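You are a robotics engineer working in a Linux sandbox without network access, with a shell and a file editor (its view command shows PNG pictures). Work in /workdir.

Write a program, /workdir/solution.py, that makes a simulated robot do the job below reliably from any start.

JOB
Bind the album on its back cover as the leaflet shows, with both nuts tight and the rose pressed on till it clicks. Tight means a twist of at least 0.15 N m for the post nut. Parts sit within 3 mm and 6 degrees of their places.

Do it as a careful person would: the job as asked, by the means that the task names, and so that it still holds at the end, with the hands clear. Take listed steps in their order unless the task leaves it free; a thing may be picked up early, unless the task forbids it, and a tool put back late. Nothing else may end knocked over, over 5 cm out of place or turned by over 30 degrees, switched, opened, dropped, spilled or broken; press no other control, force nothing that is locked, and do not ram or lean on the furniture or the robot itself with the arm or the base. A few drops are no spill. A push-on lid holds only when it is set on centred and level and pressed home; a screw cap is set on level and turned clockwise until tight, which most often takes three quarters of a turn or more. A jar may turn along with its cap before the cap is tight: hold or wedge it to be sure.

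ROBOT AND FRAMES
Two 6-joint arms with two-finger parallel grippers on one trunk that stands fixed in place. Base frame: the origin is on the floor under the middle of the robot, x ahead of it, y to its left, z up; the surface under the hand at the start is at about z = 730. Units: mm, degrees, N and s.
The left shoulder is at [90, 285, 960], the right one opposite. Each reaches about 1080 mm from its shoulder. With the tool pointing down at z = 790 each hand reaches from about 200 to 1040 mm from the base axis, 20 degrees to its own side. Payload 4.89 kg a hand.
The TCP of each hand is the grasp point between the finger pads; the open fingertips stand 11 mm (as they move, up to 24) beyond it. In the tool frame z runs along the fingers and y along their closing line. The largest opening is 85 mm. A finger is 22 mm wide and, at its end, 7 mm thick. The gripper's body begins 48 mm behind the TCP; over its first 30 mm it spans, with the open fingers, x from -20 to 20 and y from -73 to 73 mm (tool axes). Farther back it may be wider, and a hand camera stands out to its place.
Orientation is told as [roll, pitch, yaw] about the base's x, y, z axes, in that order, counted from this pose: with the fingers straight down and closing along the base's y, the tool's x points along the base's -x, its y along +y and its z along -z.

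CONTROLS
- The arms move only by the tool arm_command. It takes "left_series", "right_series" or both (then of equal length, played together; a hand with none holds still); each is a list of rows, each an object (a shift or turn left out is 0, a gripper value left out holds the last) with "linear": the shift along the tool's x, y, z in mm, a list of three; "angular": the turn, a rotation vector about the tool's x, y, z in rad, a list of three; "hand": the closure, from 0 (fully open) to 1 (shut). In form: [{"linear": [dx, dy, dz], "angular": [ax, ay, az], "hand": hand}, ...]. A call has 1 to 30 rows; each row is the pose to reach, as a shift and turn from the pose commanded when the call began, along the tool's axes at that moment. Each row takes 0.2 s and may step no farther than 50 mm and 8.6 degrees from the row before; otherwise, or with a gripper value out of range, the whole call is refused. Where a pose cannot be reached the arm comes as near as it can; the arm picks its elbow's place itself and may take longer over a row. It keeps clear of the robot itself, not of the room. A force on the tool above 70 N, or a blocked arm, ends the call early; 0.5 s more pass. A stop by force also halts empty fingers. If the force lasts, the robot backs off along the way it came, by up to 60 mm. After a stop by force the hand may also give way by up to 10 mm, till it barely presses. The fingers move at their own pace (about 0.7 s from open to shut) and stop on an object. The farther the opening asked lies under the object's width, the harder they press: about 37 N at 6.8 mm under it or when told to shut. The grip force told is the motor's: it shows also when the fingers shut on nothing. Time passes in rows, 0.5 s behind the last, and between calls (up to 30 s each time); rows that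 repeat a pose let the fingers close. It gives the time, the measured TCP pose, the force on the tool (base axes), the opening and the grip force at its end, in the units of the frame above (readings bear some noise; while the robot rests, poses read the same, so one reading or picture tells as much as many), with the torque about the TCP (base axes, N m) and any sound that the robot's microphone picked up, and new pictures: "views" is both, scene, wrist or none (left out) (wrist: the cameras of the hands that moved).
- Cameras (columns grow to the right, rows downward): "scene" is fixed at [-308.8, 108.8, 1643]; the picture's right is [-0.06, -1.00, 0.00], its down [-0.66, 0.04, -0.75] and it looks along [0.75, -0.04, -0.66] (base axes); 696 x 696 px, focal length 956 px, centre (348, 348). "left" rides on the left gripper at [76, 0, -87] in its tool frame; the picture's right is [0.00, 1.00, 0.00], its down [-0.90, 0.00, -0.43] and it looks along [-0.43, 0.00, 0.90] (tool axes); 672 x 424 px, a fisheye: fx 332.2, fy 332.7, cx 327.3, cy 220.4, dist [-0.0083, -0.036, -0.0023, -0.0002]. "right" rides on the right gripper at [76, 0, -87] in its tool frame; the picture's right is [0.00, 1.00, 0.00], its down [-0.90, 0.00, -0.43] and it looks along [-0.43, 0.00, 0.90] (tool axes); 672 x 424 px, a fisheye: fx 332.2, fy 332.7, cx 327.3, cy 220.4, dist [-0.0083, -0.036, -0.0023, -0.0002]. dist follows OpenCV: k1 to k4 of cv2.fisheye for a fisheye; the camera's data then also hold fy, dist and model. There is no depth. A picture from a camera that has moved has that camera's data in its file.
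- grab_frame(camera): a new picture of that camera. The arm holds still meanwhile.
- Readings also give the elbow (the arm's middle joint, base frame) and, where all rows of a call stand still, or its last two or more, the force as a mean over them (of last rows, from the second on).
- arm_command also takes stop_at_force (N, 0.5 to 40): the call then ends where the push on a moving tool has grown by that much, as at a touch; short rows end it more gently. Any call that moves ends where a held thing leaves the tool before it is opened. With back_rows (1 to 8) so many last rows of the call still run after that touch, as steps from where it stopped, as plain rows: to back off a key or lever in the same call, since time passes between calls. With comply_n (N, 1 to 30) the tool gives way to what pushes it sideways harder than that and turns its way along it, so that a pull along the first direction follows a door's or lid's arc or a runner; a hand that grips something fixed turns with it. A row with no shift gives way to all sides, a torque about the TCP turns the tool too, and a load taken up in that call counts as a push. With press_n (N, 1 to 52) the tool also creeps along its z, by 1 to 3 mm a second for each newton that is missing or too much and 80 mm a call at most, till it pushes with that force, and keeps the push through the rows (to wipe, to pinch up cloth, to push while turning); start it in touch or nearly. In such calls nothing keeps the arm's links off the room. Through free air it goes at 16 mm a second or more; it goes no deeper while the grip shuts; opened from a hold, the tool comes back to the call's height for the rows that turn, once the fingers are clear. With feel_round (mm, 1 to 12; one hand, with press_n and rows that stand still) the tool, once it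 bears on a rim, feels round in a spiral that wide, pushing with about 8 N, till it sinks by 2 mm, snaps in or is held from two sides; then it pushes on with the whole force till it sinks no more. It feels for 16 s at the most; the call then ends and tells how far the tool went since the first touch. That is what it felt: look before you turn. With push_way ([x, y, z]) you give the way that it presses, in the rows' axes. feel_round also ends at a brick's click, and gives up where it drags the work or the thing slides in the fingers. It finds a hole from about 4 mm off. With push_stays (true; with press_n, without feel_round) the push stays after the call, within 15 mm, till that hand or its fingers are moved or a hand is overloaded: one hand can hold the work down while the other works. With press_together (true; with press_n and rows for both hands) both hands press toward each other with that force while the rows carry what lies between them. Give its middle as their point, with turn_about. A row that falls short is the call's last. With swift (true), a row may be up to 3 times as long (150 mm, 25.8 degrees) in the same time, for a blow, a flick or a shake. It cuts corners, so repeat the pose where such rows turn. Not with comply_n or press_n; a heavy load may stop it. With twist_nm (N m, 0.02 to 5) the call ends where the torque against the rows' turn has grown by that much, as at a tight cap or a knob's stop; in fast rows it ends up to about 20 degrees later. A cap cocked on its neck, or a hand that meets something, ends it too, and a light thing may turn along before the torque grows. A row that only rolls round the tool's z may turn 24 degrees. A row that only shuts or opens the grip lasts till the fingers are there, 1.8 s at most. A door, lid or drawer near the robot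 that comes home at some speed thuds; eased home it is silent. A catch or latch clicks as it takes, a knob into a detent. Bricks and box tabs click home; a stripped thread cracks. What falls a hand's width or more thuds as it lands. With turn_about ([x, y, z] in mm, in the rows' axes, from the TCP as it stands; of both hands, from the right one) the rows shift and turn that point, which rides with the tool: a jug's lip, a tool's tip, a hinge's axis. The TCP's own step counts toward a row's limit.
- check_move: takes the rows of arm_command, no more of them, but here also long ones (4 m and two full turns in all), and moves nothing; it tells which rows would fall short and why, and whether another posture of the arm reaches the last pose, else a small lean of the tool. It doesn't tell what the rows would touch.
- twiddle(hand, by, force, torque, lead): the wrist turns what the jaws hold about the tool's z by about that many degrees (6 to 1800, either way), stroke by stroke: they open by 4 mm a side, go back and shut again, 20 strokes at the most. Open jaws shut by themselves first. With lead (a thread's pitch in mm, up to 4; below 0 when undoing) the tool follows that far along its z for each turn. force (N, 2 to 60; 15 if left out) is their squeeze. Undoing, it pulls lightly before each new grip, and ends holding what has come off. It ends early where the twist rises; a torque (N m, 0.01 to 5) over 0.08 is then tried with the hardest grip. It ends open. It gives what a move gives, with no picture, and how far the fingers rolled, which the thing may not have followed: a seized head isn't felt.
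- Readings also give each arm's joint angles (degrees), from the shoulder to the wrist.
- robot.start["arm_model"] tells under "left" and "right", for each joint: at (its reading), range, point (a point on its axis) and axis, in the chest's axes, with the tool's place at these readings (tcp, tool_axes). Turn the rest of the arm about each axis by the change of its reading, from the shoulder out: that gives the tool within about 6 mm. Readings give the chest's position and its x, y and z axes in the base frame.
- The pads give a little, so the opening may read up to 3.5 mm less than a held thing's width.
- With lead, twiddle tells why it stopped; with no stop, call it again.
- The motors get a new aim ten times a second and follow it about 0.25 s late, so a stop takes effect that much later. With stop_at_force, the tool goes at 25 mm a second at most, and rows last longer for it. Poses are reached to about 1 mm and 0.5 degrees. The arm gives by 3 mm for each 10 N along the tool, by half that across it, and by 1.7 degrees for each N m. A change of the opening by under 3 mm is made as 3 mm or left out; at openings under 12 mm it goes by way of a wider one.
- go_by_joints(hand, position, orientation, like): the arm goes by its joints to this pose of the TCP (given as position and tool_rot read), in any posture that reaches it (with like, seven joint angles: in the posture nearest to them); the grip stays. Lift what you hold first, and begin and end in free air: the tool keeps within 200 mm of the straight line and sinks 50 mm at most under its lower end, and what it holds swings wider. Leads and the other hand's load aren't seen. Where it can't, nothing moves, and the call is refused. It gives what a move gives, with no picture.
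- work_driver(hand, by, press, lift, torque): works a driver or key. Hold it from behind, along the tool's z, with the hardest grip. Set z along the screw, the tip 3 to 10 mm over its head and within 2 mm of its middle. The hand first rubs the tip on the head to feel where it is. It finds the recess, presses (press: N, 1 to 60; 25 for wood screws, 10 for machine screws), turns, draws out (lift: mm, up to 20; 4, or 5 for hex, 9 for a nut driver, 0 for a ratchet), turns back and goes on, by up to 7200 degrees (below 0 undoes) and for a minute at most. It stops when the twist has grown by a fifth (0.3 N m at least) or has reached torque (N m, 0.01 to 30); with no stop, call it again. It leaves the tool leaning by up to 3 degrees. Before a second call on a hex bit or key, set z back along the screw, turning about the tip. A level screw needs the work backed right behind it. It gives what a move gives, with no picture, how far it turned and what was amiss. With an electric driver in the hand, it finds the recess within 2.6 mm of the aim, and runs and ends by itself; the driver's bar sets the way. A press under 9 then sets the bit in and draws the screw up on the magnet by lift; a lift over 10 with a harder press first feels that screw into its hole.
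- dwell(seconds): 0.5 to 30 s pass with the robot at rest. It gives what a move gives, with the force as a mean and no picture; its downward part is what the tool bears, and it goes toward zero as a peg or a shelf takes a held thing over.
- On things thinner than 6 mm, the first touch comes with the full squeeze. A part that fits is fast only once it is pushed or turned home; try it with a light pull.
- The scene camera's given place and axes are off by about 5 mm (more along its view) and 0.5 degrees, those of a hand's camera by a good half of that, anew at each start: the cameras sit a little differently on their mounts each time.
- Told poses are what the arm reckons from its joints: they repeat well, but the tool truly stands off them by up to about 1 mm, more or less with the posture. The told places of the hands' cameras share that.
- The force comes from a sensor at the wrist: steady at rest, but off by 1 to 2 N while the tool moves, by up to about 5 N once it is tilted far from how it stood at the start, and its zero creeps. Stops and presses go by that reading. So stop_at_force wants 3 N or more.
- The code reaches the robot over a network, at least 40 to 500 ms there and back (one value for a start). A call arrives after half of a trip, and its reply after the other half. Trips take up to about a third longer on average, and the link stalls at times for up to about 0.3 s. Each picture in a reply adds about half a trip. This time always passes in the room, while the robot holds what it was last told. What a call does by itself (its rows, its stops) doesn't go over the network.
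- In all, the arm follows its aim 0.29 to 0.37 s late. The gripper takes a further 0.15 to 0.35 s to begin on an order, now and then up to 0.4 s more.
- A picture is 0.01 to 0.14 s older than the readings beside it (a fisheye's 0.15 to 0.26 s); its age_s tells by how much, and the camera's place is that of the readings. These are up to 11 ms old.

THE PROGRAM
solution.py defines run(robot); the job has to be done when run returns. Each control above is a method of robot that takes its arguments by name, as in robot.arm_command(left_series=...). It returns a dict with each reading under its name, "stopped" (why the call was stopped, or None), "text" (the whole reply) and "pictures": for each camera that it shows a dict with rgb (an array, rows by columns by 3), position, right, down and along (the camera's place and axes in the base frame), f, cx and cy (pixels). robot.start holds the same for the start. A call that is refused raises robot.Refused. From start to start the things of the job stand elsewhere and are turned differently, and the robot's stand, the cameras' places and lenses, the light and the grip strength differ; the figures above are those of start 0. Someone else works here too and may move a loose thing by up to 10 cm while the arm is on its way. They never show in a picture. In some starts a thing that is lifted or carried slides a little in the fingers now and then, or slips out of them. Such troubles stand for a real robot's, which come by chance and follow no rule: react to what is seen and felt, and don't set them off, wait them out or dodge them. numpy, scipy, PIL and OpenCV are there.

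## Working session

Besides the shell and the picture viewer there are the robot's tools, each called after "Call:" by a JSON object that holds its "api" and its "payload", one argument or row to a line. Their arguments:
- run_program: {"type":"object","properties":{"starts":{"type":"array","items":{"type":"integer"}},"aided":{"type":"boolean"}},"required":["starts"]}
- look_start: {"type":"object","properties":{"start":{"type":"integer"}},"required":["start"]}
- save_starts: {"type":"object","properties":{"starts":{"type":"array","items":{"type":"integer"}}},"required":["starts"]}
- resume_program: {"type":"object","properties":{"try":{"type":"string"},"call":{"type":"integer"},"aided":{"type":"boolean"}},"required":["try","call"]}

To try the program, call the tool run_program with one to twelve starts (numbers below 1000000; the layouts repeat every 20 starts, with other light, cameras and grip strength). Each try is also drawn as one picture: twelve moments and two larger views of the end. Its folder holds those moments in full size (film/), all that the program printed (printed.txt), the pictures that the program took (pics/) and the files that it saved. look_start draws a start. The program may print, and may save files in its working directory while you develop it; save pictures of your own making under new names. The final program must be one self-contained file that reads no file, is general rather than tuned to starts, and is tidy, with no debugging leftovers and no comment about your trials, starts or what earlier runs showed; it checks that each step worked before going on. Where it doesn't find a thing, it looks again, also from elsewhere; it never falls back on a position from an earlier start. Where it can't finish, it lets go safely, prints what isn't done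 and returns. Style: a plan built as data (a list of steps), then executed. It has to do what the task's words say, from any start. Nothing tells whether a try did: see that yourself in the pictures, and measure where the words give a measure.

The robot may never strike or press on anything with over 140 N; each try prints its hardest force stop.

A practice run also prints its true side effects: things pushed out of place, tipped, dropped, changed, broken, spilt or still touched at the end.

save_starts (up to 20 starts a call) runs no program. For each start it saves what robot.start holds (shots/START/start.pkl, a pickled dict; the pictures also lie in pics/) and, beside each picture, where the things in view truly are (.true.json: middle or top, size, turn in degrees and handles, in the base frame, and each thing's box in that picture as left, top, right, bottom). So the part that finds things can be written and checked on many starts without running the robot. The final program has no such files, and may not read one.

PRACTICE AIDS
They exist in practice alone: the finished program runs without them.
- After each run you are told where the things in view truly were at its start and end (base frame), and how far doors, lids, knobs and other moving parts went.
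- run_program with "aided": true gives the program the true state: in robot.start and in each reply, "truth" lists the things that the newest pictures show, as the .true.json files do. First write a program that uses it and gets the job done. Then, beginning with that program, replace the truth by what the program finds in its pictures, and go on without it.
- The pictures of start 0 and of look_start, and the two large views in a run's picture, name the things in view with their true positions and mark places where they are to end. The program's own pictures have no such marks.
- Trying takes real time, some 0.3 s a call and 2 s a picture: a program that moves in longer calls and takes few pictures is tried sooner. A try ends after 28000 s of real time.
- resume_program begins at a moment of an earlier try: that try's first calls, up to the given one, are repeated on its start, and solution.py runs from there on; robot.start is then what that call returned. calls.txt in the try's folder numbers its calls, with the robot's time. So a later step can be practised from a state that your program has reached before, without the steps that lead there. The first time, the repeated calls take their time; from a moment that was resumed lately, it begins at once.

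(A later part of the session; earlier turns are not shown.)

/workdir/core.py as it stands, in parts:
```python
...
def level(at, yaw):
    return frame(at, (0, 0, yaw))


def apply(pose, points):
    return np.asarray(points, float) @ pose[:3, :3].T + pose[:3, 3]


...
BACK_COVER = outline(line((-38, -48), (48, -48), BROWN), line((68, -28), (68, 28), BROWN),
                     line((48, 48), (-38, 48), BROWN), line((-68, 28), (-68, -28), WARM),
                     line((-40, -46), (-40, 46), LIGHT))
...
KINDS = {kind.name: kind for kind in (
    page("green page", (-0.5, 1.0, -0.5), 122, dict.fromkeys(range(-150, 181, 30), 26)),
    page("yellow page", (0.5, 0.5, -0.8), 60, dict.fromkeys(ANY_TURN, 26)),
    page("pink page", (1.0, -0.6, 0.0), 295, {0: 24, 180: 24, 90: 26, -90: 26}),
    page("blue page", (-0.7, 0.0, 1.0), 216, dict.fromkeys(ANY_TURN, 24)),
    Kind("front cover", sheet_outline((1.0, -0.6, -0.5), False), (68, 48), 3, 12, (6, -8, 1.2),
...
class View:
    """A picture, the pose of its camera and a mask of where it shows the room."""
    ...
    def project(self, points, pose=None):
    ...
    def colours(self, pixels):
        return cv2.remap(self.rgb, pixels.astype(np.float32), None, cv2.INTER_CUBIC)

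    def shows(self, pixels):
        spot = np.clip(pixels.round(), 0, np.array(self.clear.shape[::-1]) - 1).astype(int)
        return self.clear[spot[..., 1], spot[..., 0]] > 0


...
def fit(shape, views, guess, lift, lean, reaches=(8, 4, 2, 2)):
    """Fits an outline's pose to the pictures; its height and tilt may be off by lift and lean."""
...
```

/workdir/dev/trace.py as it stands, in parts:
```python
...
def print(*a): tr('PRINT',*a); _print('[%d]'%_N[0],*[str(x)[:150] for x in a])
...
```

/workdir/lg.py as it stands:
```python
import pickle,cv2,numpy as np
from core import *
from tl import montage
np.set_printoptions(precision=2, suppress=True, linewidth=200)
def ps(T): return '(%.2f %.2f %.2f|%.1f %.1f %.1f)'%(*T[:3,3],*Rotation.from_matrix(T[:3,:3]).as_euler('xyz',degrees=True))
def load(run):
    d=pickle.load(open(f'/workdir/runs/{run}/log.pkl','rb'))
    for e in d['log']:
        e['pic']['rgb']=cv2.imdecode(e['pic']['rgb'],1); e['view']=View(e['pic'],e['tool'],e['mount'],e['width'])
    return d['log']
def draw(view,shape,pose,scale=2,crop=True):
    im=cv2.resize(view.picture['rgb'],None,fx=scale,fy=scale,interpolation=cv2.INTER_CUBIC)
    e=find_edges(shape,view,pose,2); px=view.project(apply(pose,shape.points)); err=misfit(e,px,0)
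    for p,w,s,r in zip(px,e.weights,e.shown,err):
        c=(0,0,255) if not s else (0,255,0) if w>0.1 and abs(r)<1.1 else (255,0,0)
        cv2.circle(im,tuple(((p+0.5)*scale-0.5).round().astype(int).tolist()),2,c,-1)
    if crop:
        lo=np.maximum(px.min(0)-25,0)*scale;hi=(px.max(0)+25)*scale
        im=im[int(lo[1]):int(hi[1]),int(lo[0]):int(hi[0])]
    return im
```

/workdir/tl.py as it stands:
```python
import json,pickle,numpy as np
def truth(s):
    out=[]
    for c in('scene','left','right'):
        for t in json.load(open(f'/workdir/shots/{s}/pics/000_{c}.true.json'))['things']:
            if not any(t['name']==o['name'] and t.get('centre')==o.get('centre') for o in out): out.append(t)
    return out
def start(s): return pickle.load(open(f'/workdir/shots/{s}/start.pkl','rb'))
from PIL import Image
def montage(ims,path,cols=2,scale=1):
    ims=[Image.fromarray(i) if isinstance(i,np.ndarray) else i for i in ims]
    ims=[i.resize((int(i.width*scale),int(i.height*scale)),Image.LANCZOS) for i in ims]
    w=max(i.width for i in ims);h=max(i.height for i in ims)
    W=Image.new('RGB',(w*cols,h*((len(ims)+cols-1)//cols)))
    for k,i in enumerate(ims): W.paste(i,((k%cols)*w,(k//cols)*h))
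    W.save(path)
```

View /workdir/v/a.png

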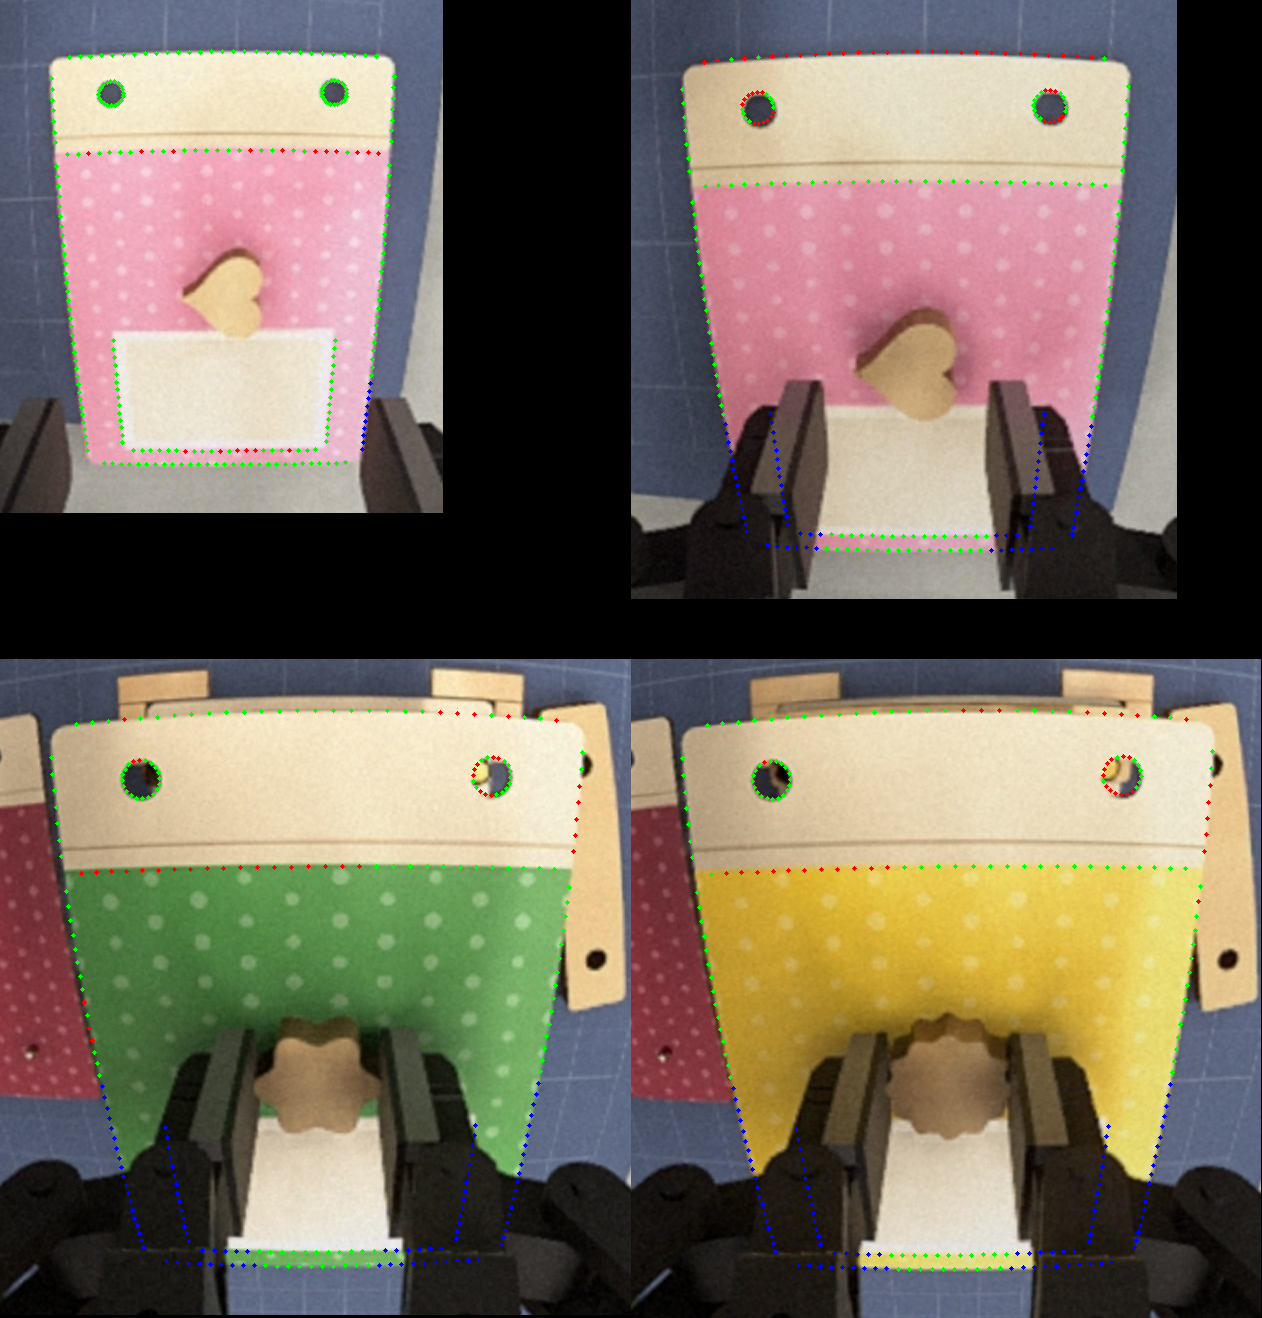

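```bash
cd /workdir && sed -n 1,57p dev/t3.py; python3 - <<'E'
import pickle
d=pickle.load(open('/workdir/runs/005_start20/log.pkl','rb'))
print(type(d),len(d)); e=d[0] if isinstance(d,list) else d
print(e.keys() if hasattr(e,'keys') else [type(x) for x in e])
E
```

```text
import sys,time,colorsys; sys.path[:0]=['.','dev']
from tl import *
exec(''.join(open(f'src/{n}.py').read() for n in('a_head','b_kit','c_vision','d_arm')))
np.set_printoptions(precision=2,suppress=True,linewidth=200)
col={}
PAT=np.array([(x,y,0) for x in range(-34,62,4) for y in(-43,-40,40,43)]);SP=np.array([(x,y,0) for x in(-62,-52) for y in range(-20,21,5)])
def stats(v,T):
    for t in T:
        n=t['name']
        if 'page' in n or n in('front cover','back cover'):
            P=level([*t['centre'][:2],738],t['yaw']);o=BACK_COVER if 'back' in n else KINDS[n.replace('album ','')].outline
            if not v.shows(v.project(apply(P,o.points))).all(): continue
            f=fit(o,[v],P,3,.1)
            if f.support<.8: continue
            a,b=[np.median(v.colours(v.project(apply(f.pose,q))[None])[0],0) for q in(PAT,SP)]
            col.setdefault(n,[]).append(np.r_[a/b,(colorsys.rgb_to_hsv(*a)[0]*360+90)%360-90,(colorsys.rgb_to_hsv(*(a/b))[0]*360+90)%360-90,colorsys.rgb_to_hsv(*(a/b))[1]])
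for s in range(20):
    for c,p in start(s)['pictures'].items(): stats(View(p),truth(s))
for l in pickle.load(open('runs/002_start0/log.pkl','rb')): stats(View(l['pic']),truth(0))
R=[];H=[]
for s in (20,22,23,24,25,39,32,35):
    D=pickle.load(open(f'runs/005_start{s}/log.pkl','rb'));T=D['truth']
    L=[l for l in D['log'][1:] if l['side']=='right'];V=[View(l['pic'],l['tool'],l['mount'],l['width']) for l in L]
    for v in V: stats(v,T)
    obs=[];M=L[0]['mount'];seen=set()
    for t in T:
        n=t['name']
        if ('page' in n or n in('front cover','back cover')) and n not in seen:
            seen.add(n)
            P=level([*t['centre'][:2],738+('cover' in n)],t['yaw']);o=BACK_COVER if 'back' in n else KINDS[n.replace('album ','')].outline
            obs+=[(o,P,v) for v in V if v.shows(v.project(apply(P,o.points))).mean()>.8 and apart(v.pose,P)<200]
            if 'back' in n: B=P
    x=np.zeros(6)
    for reach in(12,6,3,3):
        for v in V: v.pose=v.tool@M@frame(x[:3],x[3:])
        E=[find_edges(o,v,P,reach) for o,P,v in obs]
        x=adjust(lambda x:np.concatenate([misfit(e,v.project(apply(P,o.points),v.tool@M@frame(x[:3],x[3:])),0) for e,(o,P,v) in zip(E,obs)]),x,np.array([3,3,3,1,1,1.]),np.concatenate([e.weights for e in E]),reach)
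    t=[t for t in T if 'rose' in t['name']][0];P=level([*t['centre'][:2],745],t['yaw'])
    R.append((P,[v for v in V if v.shows(v.project(apply(P,ROSE.points*1.3))).all() and unit(v.pose[:3,3]-P[:3,3])[2]>.72 and v.pose[2,3]<1000]))
    H+=[(B,v) for v in V[1:3]]
for n,c in col.items(): c=np.array(c);print(n[:6],len(c),np.median(c,0),c.min(0),c.max(0))
ang=np.array([112,62,18,-38,-93,-138,175.]);x=np.r_[np.c_[13.3*np.cos(np.radians(ang)),13.3*np.sin(np.radians(ang)),0*ang,5.5+0*ang].ravel(),np.zeros(16)];x0=x.copy();x=0*x
def model(x): return outline(*[arc(p[:3],p[3],WARM,a+np.arange(-60,61,15)) for p,a in zip((x+x0)[:28].reshape(7,4),ang)])
def poses(x): return [(P@frame((*x[28+2*i:30+2*i],0)),v) for i,(P,vs) in enumerate(R) for v in vs]
for reach in(8,5,3,3,2):
    o=model(x);E=[find_edges(o,v,P,reach) for P,v in poses(x)]
    def res(x):
        o=model(x);return np.concatenate([misfit(e,v.project(apply(P,o.points)),0) for e,(P,v) in zip(E,poses(x))])
    x=adjust(res,x,np.r_[[5.]*28,[.3]*16],np.concatenate([e.weights for e in E]),reach/2)
print(len(E),(x+x0)[:28].reshape(7,4),x[28:],(abs(res(x))<1.1).reshape(len(E),7,-1).mean((0,2)))
ims=[]
for P,v in poses(x)[:16]:
    uv=v.project(apply(P,model(x).points));c=uv.mean(0).astype(int);im=cv2.resize(cv2.getRectSubPix(v.picture['rgb'],(101,101),tuple(map(float,c))),None,fx=2,fy=2)
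    for q in uv: cv2.circle(im,tuple(((q-c+50.5)*2).astype(int)),1,(255,0,0),-1)
    ims.append(im)
montage(ims,'v/a.png',8)
import pickle;pickle.dump([(P,v.picture,v.tool,inv(v.tool)@v.pose) for P,v in poses(x)],open('dev/rose.pkl','wb'))
<class 'dict'> 3
dict_keys(['log', 'truth', 'start'])
```

```bash
cd /workdir && cat > dev/t4.py <<'E'
import sys,colorsys; sys.path[:0]=['.','dev']
from lg import *
from tl import *
col={}
PAT=[(x, y, 0) for x in range(-37, -20, 3) for y in range(-42,43,6)];SP=[(x,y,0) for x in(-50,-47) for y in range(-42,43,6)]
def one(v,n,P):
    o=BACK_COVER if 'back' in n else KINDS[n.replace('album ','')].outline
    if v.shows(v.project(apply(P,o.points))).mean()<.6: return
    f=fit(o,[v],P,3,.1)
    if f.support<.75: return
    a,b=[np.median(v.colours(v.project(apply(f.pose,q))[None])[0],0) for q in(PAT,SP)]
    col.setdefault(n.replace('album ',''),[]).append(np.r_[a,b])
def stats(v,T):
    for t in T:
        n=t['name']
        if 'page' in n or n in('front cover','back cover'): one(v,n,level([*t['centre'][:2],738],t['yaw']))
for s in range(20):
    for c,p in start(s)['pictures'].items(): stats(View(p),truth(s))
for s in (20,22,23,24,25,39,32,35):
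    D=pickle.load(open(f'runs/005_start{s}/log.pkl','rb'));T=D['truth']
    for l in D['log'][1:]: stats(View(l['pic'],l['tool'],l['mount'],l['width']),T)
for s in (0,4):
    for e in load(f'006_start{s}'):
        if e['held'] and ('page' in e['held'] or 'cover' in e['held']): one(e['view'],e['held'],e['tool']@e['hold'])
        stats(e['view'],[t for t in truth(s) if 'back' not in t['name']])
pickle.dump(col,open('dev/col.pkl','wb'))
im=np.full((700,1400,3),255,np.uint8)
C={'green page':(0,160,0),'yellow page':(200,180,0),'pink page':(255,100,200),'blue page':(0,0,255),'front cover':(180,0,0),'back cover':(0,0,0)}
for n,c in col.items():
    c=np.array(c); r=c[:,:3]/c[:,3:]; r/=r.max(1,keepdims=True)
    print(n,len(c),np.median(r,0),r.min(0),r.max(0),'dist',np.percentile(norm(r-np.median(r,0),axis=1),[50,95,100]))
    for q in r:
        q=q/q.sum(); cv2.circle(im,(int(350+(q[0]-q[2])*600),int(350-(q[1]-(q[0]+q[2])/2)*700)),2,C[n],-1)
    for q in c[:,:3]:
        q=q/q.sum(); cv2.circle(im,(int(1050+(q[0]-q[2])*600),int(350-(q[1]-(q[0]+q[2])/2)*700)),2,C[n],-1)
montage([im],'v/a.png',1,0.7)
E
python3 dev/t4.py
```

```text
green page 113 [0.59 1.   0.63] [0.51 1.   0.56] [0.73 1.   0.7 ] dist [0.06 0.11 0.14]
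blue page 131 [nan nan nan] [nan nan nan] [nan nan nan] dist [nan nan nan]/workdir/dev/t4.py:30: RuntimeWarning: divide by zero encountered in divide
  c=np.array(c); r=c[:,:3]/c[:,3:]; r/=r.max(1,keepdims=True)
/workdir/dev/t4.py:30: RuntimeWarning: invalid value encountered in divide
  c=np.array(c); r=c[:,:3]/c[:,3:]; r/=r.max(1,keepdims=True)
Traceback (most recent call last):
  File "/workdir/dev/t4.py", line 33, in <module>
    q=q/q.sum(); cv2.circle(im,(int(350+(q[0]-q[2])*600),int(350-(q[1]-(q[0]+q[2])/2)*700)),2,C[n],-1)
                                ~~~^^^^^^^^^^^^^^^^^^^^^
ValueError: cannot convert float NaN to integer
```

View /workdir/v/a.png

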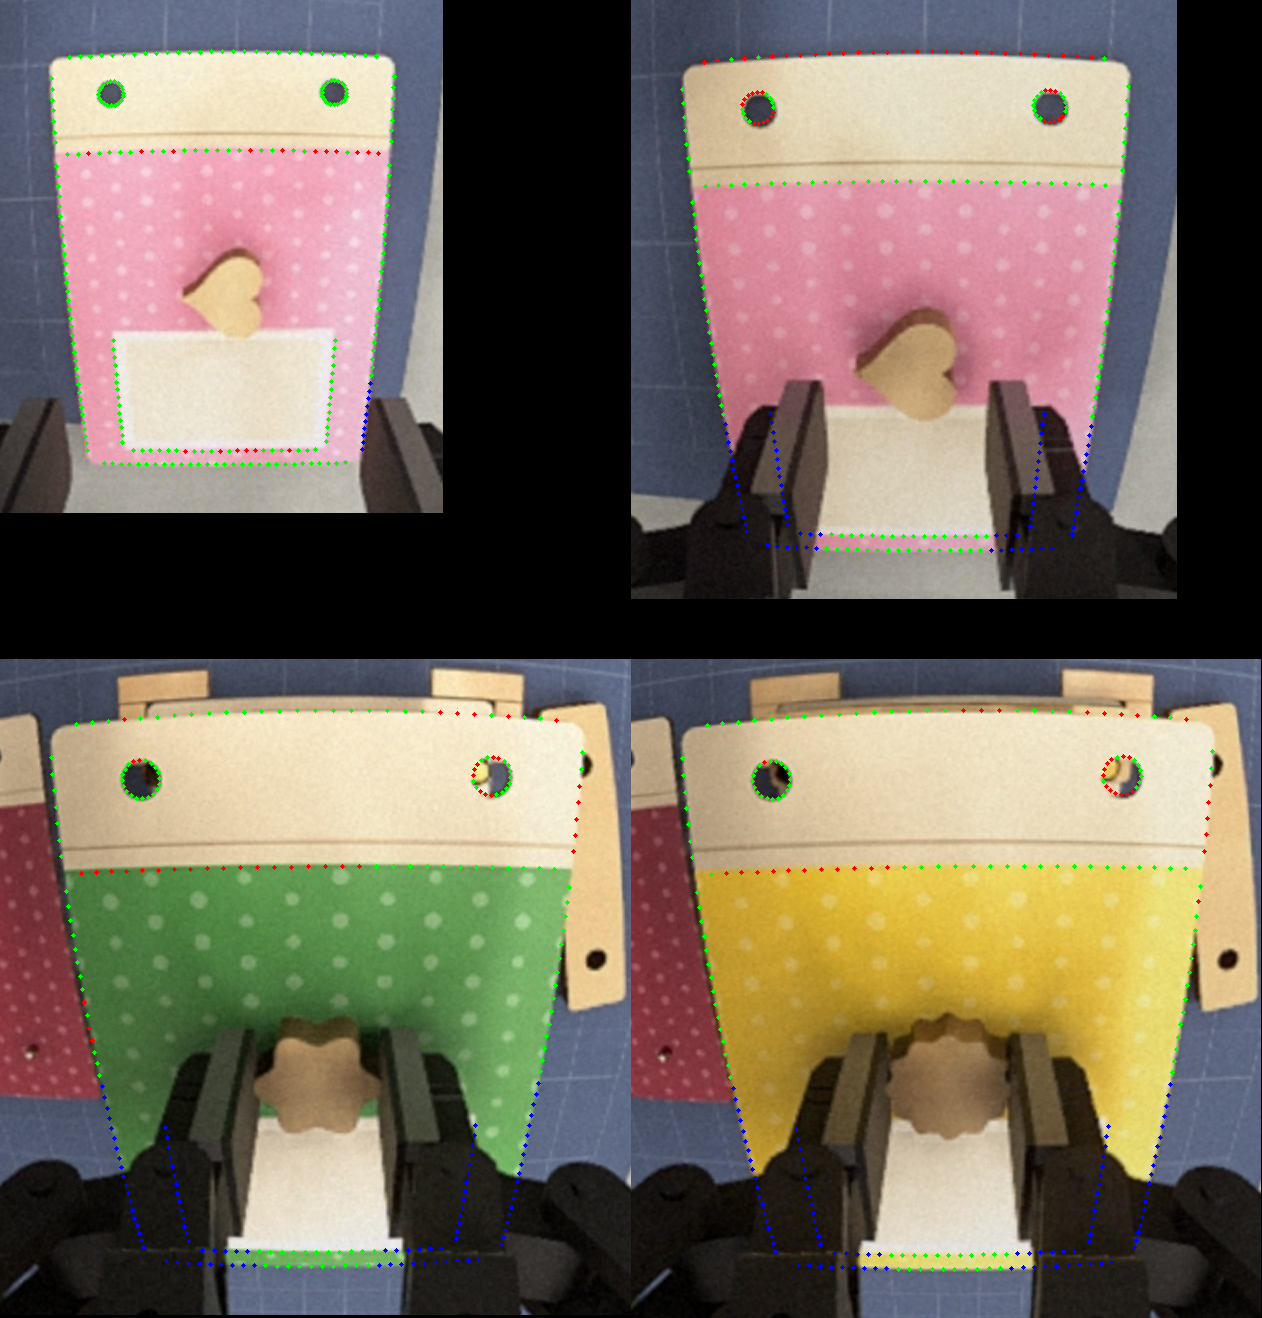

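```bash
cd /workdir && sed -i 's/    if f.support<.75: return/    if f.support<.75 or min(v.shows(v.project(apply(f.pose,q))).mean() for q in (PAT,SP))<.7: return/' dev/t4.py && python3 dev/t4.py
```

```text
green page 110 [0.59 1.   0.63] [0.51 1.   0.56] [0.73 1.   0.7 ] dist [0.06 0.11 0.14]
blue page 107 [0.35 0.55 1.  ] [0.28 0.49 1.  ] [0.62 0.83 1.  ] dist [0.04 0.15 0.39]
front cover 122 [1.   0.43 0.6 ] [1.   0.36 0.46] [1.   0.58 0.7 ] dist [0.04 0.13 0.15]
back cover 86 [1.   0.75 0.67] [1.   0.66 0.5 ] [1.   0.81 0.81] dist [0.07 0.15 0.18]
yellow page 106 [1.   1.   0.58] [0.97 0.9  0.29] [1.  1.  0.9] dist [0.11 0.27 0.32]
pink page 181 [0.99 0.75 1.  ] [0.49 0.66 0.91] [1.   0.91 1.  ] dist [0.04 0.12 0.5 ]
```

View /workdir/v/a.png

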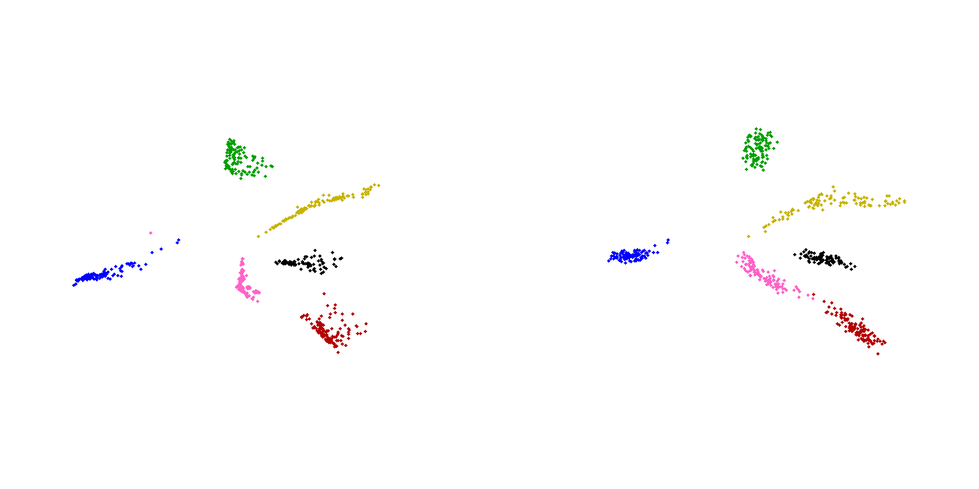

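```bash
cd /workdir && awk '/CHOOSE pink/{f=1} /DONE pink/{f=0} f' runs/006_start0/trace.txt | cut -c1-170 | head -22; echo; awk '/CHOOSE yellow/{f=1} /PRINT/{f=0} f' runs/006_start4/trace.txt | cut -c1-190 | head -11; python3 -c "
from tl import *
for t in truth(0):
    if 'back' in t['name'] or 'board' in t['name']: print(t)"
```

```text
[154] CHOOSE pink page right relay (3.72 2.00 -29.96|32.0 0.0 -90.0)
[157]   follow True (1039.34 -155.34 737.93|0.0 0.0 136.9) s1.00
[159]   follow True (1039.23 -155.43 738.20|0.0 0.0 137.0) s1.00
[163]   hold (4.00 3.10 -30.06|31.5 -1.4 -90.3) s0.99 w 25.2 F [-1.2 -1.9  1.7] at (316.31 74.32 73.08|-0.4 -1.2 -178.0)
[171] CHOOSE pink page right relay (0.00 -2.00 -25.20|0.0 0.0 90.0)
[174]   follow True (915.68 -171.25 738.04|0.0 0.0 136.5) s1.00
[176]   follow True (915.92 -171.15 737.76|0.0 0.0 136.5) s0.98
[180]   hold (0.00 -2.63 -25.87|0.2 -1.4 89.7) s0.97 w 25.2 F [ 0.3 -0.3 -1. ] at (239.13 -23.67 72.82|0.3 -1.5 -178.6)
[186] CHOOSE pink page right direct (-2.00 0.00 -25.20|0.0 0.0 0.0)
[188]   follow True (914.32 -172.18 738.27|0.0 0.0 136.2) s0.98
[190]   follow True (914.17 -172.10 738.26|0.0 0.0 136.2) s0.90
[194]   hold (-1.56 0.67 -25.85|-0.1 0.3 0.1) s0.65 w 23.2 F [-0.4 -0.7 -1. ] at (238.07 -26.70 72.54|-0.2 0.2 -178.9)
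[197]   hold (-1.64 0.86 -25.76|-0.5 0.3 0.2) s0.82 w 23.2 F [ 0.3 -0.3 -0.2] at (-0.13 0.94 68.94|-0.4 0.1 -0.0)
[199]   lined (-0.16 -0.23 0.25|0.3 0.0 0.1)
[201]   hold (-1.57 0.67 -25.72|-0.0 0.2 0.2) s0.62 w 23.2 F [ 0.6 -0.2 -0.5] at (0.36 -0.02 53.98|0.6 -0.3 -0.2)

[69] CHOOSE yellow page right direct (-2.00 0.00 -25.20|0.0 0.0 0.0)
[71]   follow True (355.51 -844.05 738.50|0.0 0.0 9.3) s0.86
[73]   follow True (355.65 -843.96 738.42|0.0 0.0 9.3) s0.88
[77]   hold (-1.75 0.03 -25.38|0.3 0.1 0.0) s0.90 w 25.6 F [ 0.2  0.2 -1.2] at (314.07 -93.55 73.42|0.3 0.2 99.6)
[79]   hold (-1.83 0.31 -25.44|-0.6 0.0 0.2) s0.77 w 25.6 F [-0.3 -0.5 -0.1] at (0.55 0.60 70.25|-0.7 -0.2 -0.0)
[81]   lined (0.12 0.20 -0.03|-0.0 0.1 0.1)
[83]   hold (-1.78 0.33 -25.17|-0.7 0.2 0.1) s0.75 w 25.6 F [-0.2 -0.3  0.1] at (-0.33 -0.28 54.44|-0.1 0.3 0.0)
[84]   > arm_command {'stop_at_force': 8} [449.3, -531.0, 803.1] [-0.3, 0.1, -0.3] [0.0, -0.02, 0.0] 25.6 ["stopped in row 6 (right hand): the force on the tool changed by as much as was ask
[85]   > arm_command {'stop_at_force': 5} [449.5, -531.2, 781.3] [0.3, 0.6, 1.7] [-0.13, 0.09, 0.01] 25.6 ["stopped in row 13 (right hand): the force on the tool changed by as much as was as
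[93] CHOOSE yellow page right direct (-2.00 0.00 -25.20|0.0 0.0 0.0)
[95]   follow True (349.52 -829.77 738.22|0.0 0.0 8.8) s0.78
{'name': 'album project board', 'centre': [742.0, -7.0, 735.0], 'size': [720.0, 320.0, 10.0], 'yaw': -45.0, 'tilt': 0, 'foot_top_z': [730.0, 739.0], 'box': [153, 177, 591, 528]}
{'name': 'back cover', 'centre': [764.0, 14.0, 767.0], 'size': [136.0, 96.0, 63.0], 'yaw': -45.0, 'tilt': 0, 'foot_top_z': [736.0, 799.0], 'box': [313, 271, 421, 343]}
```

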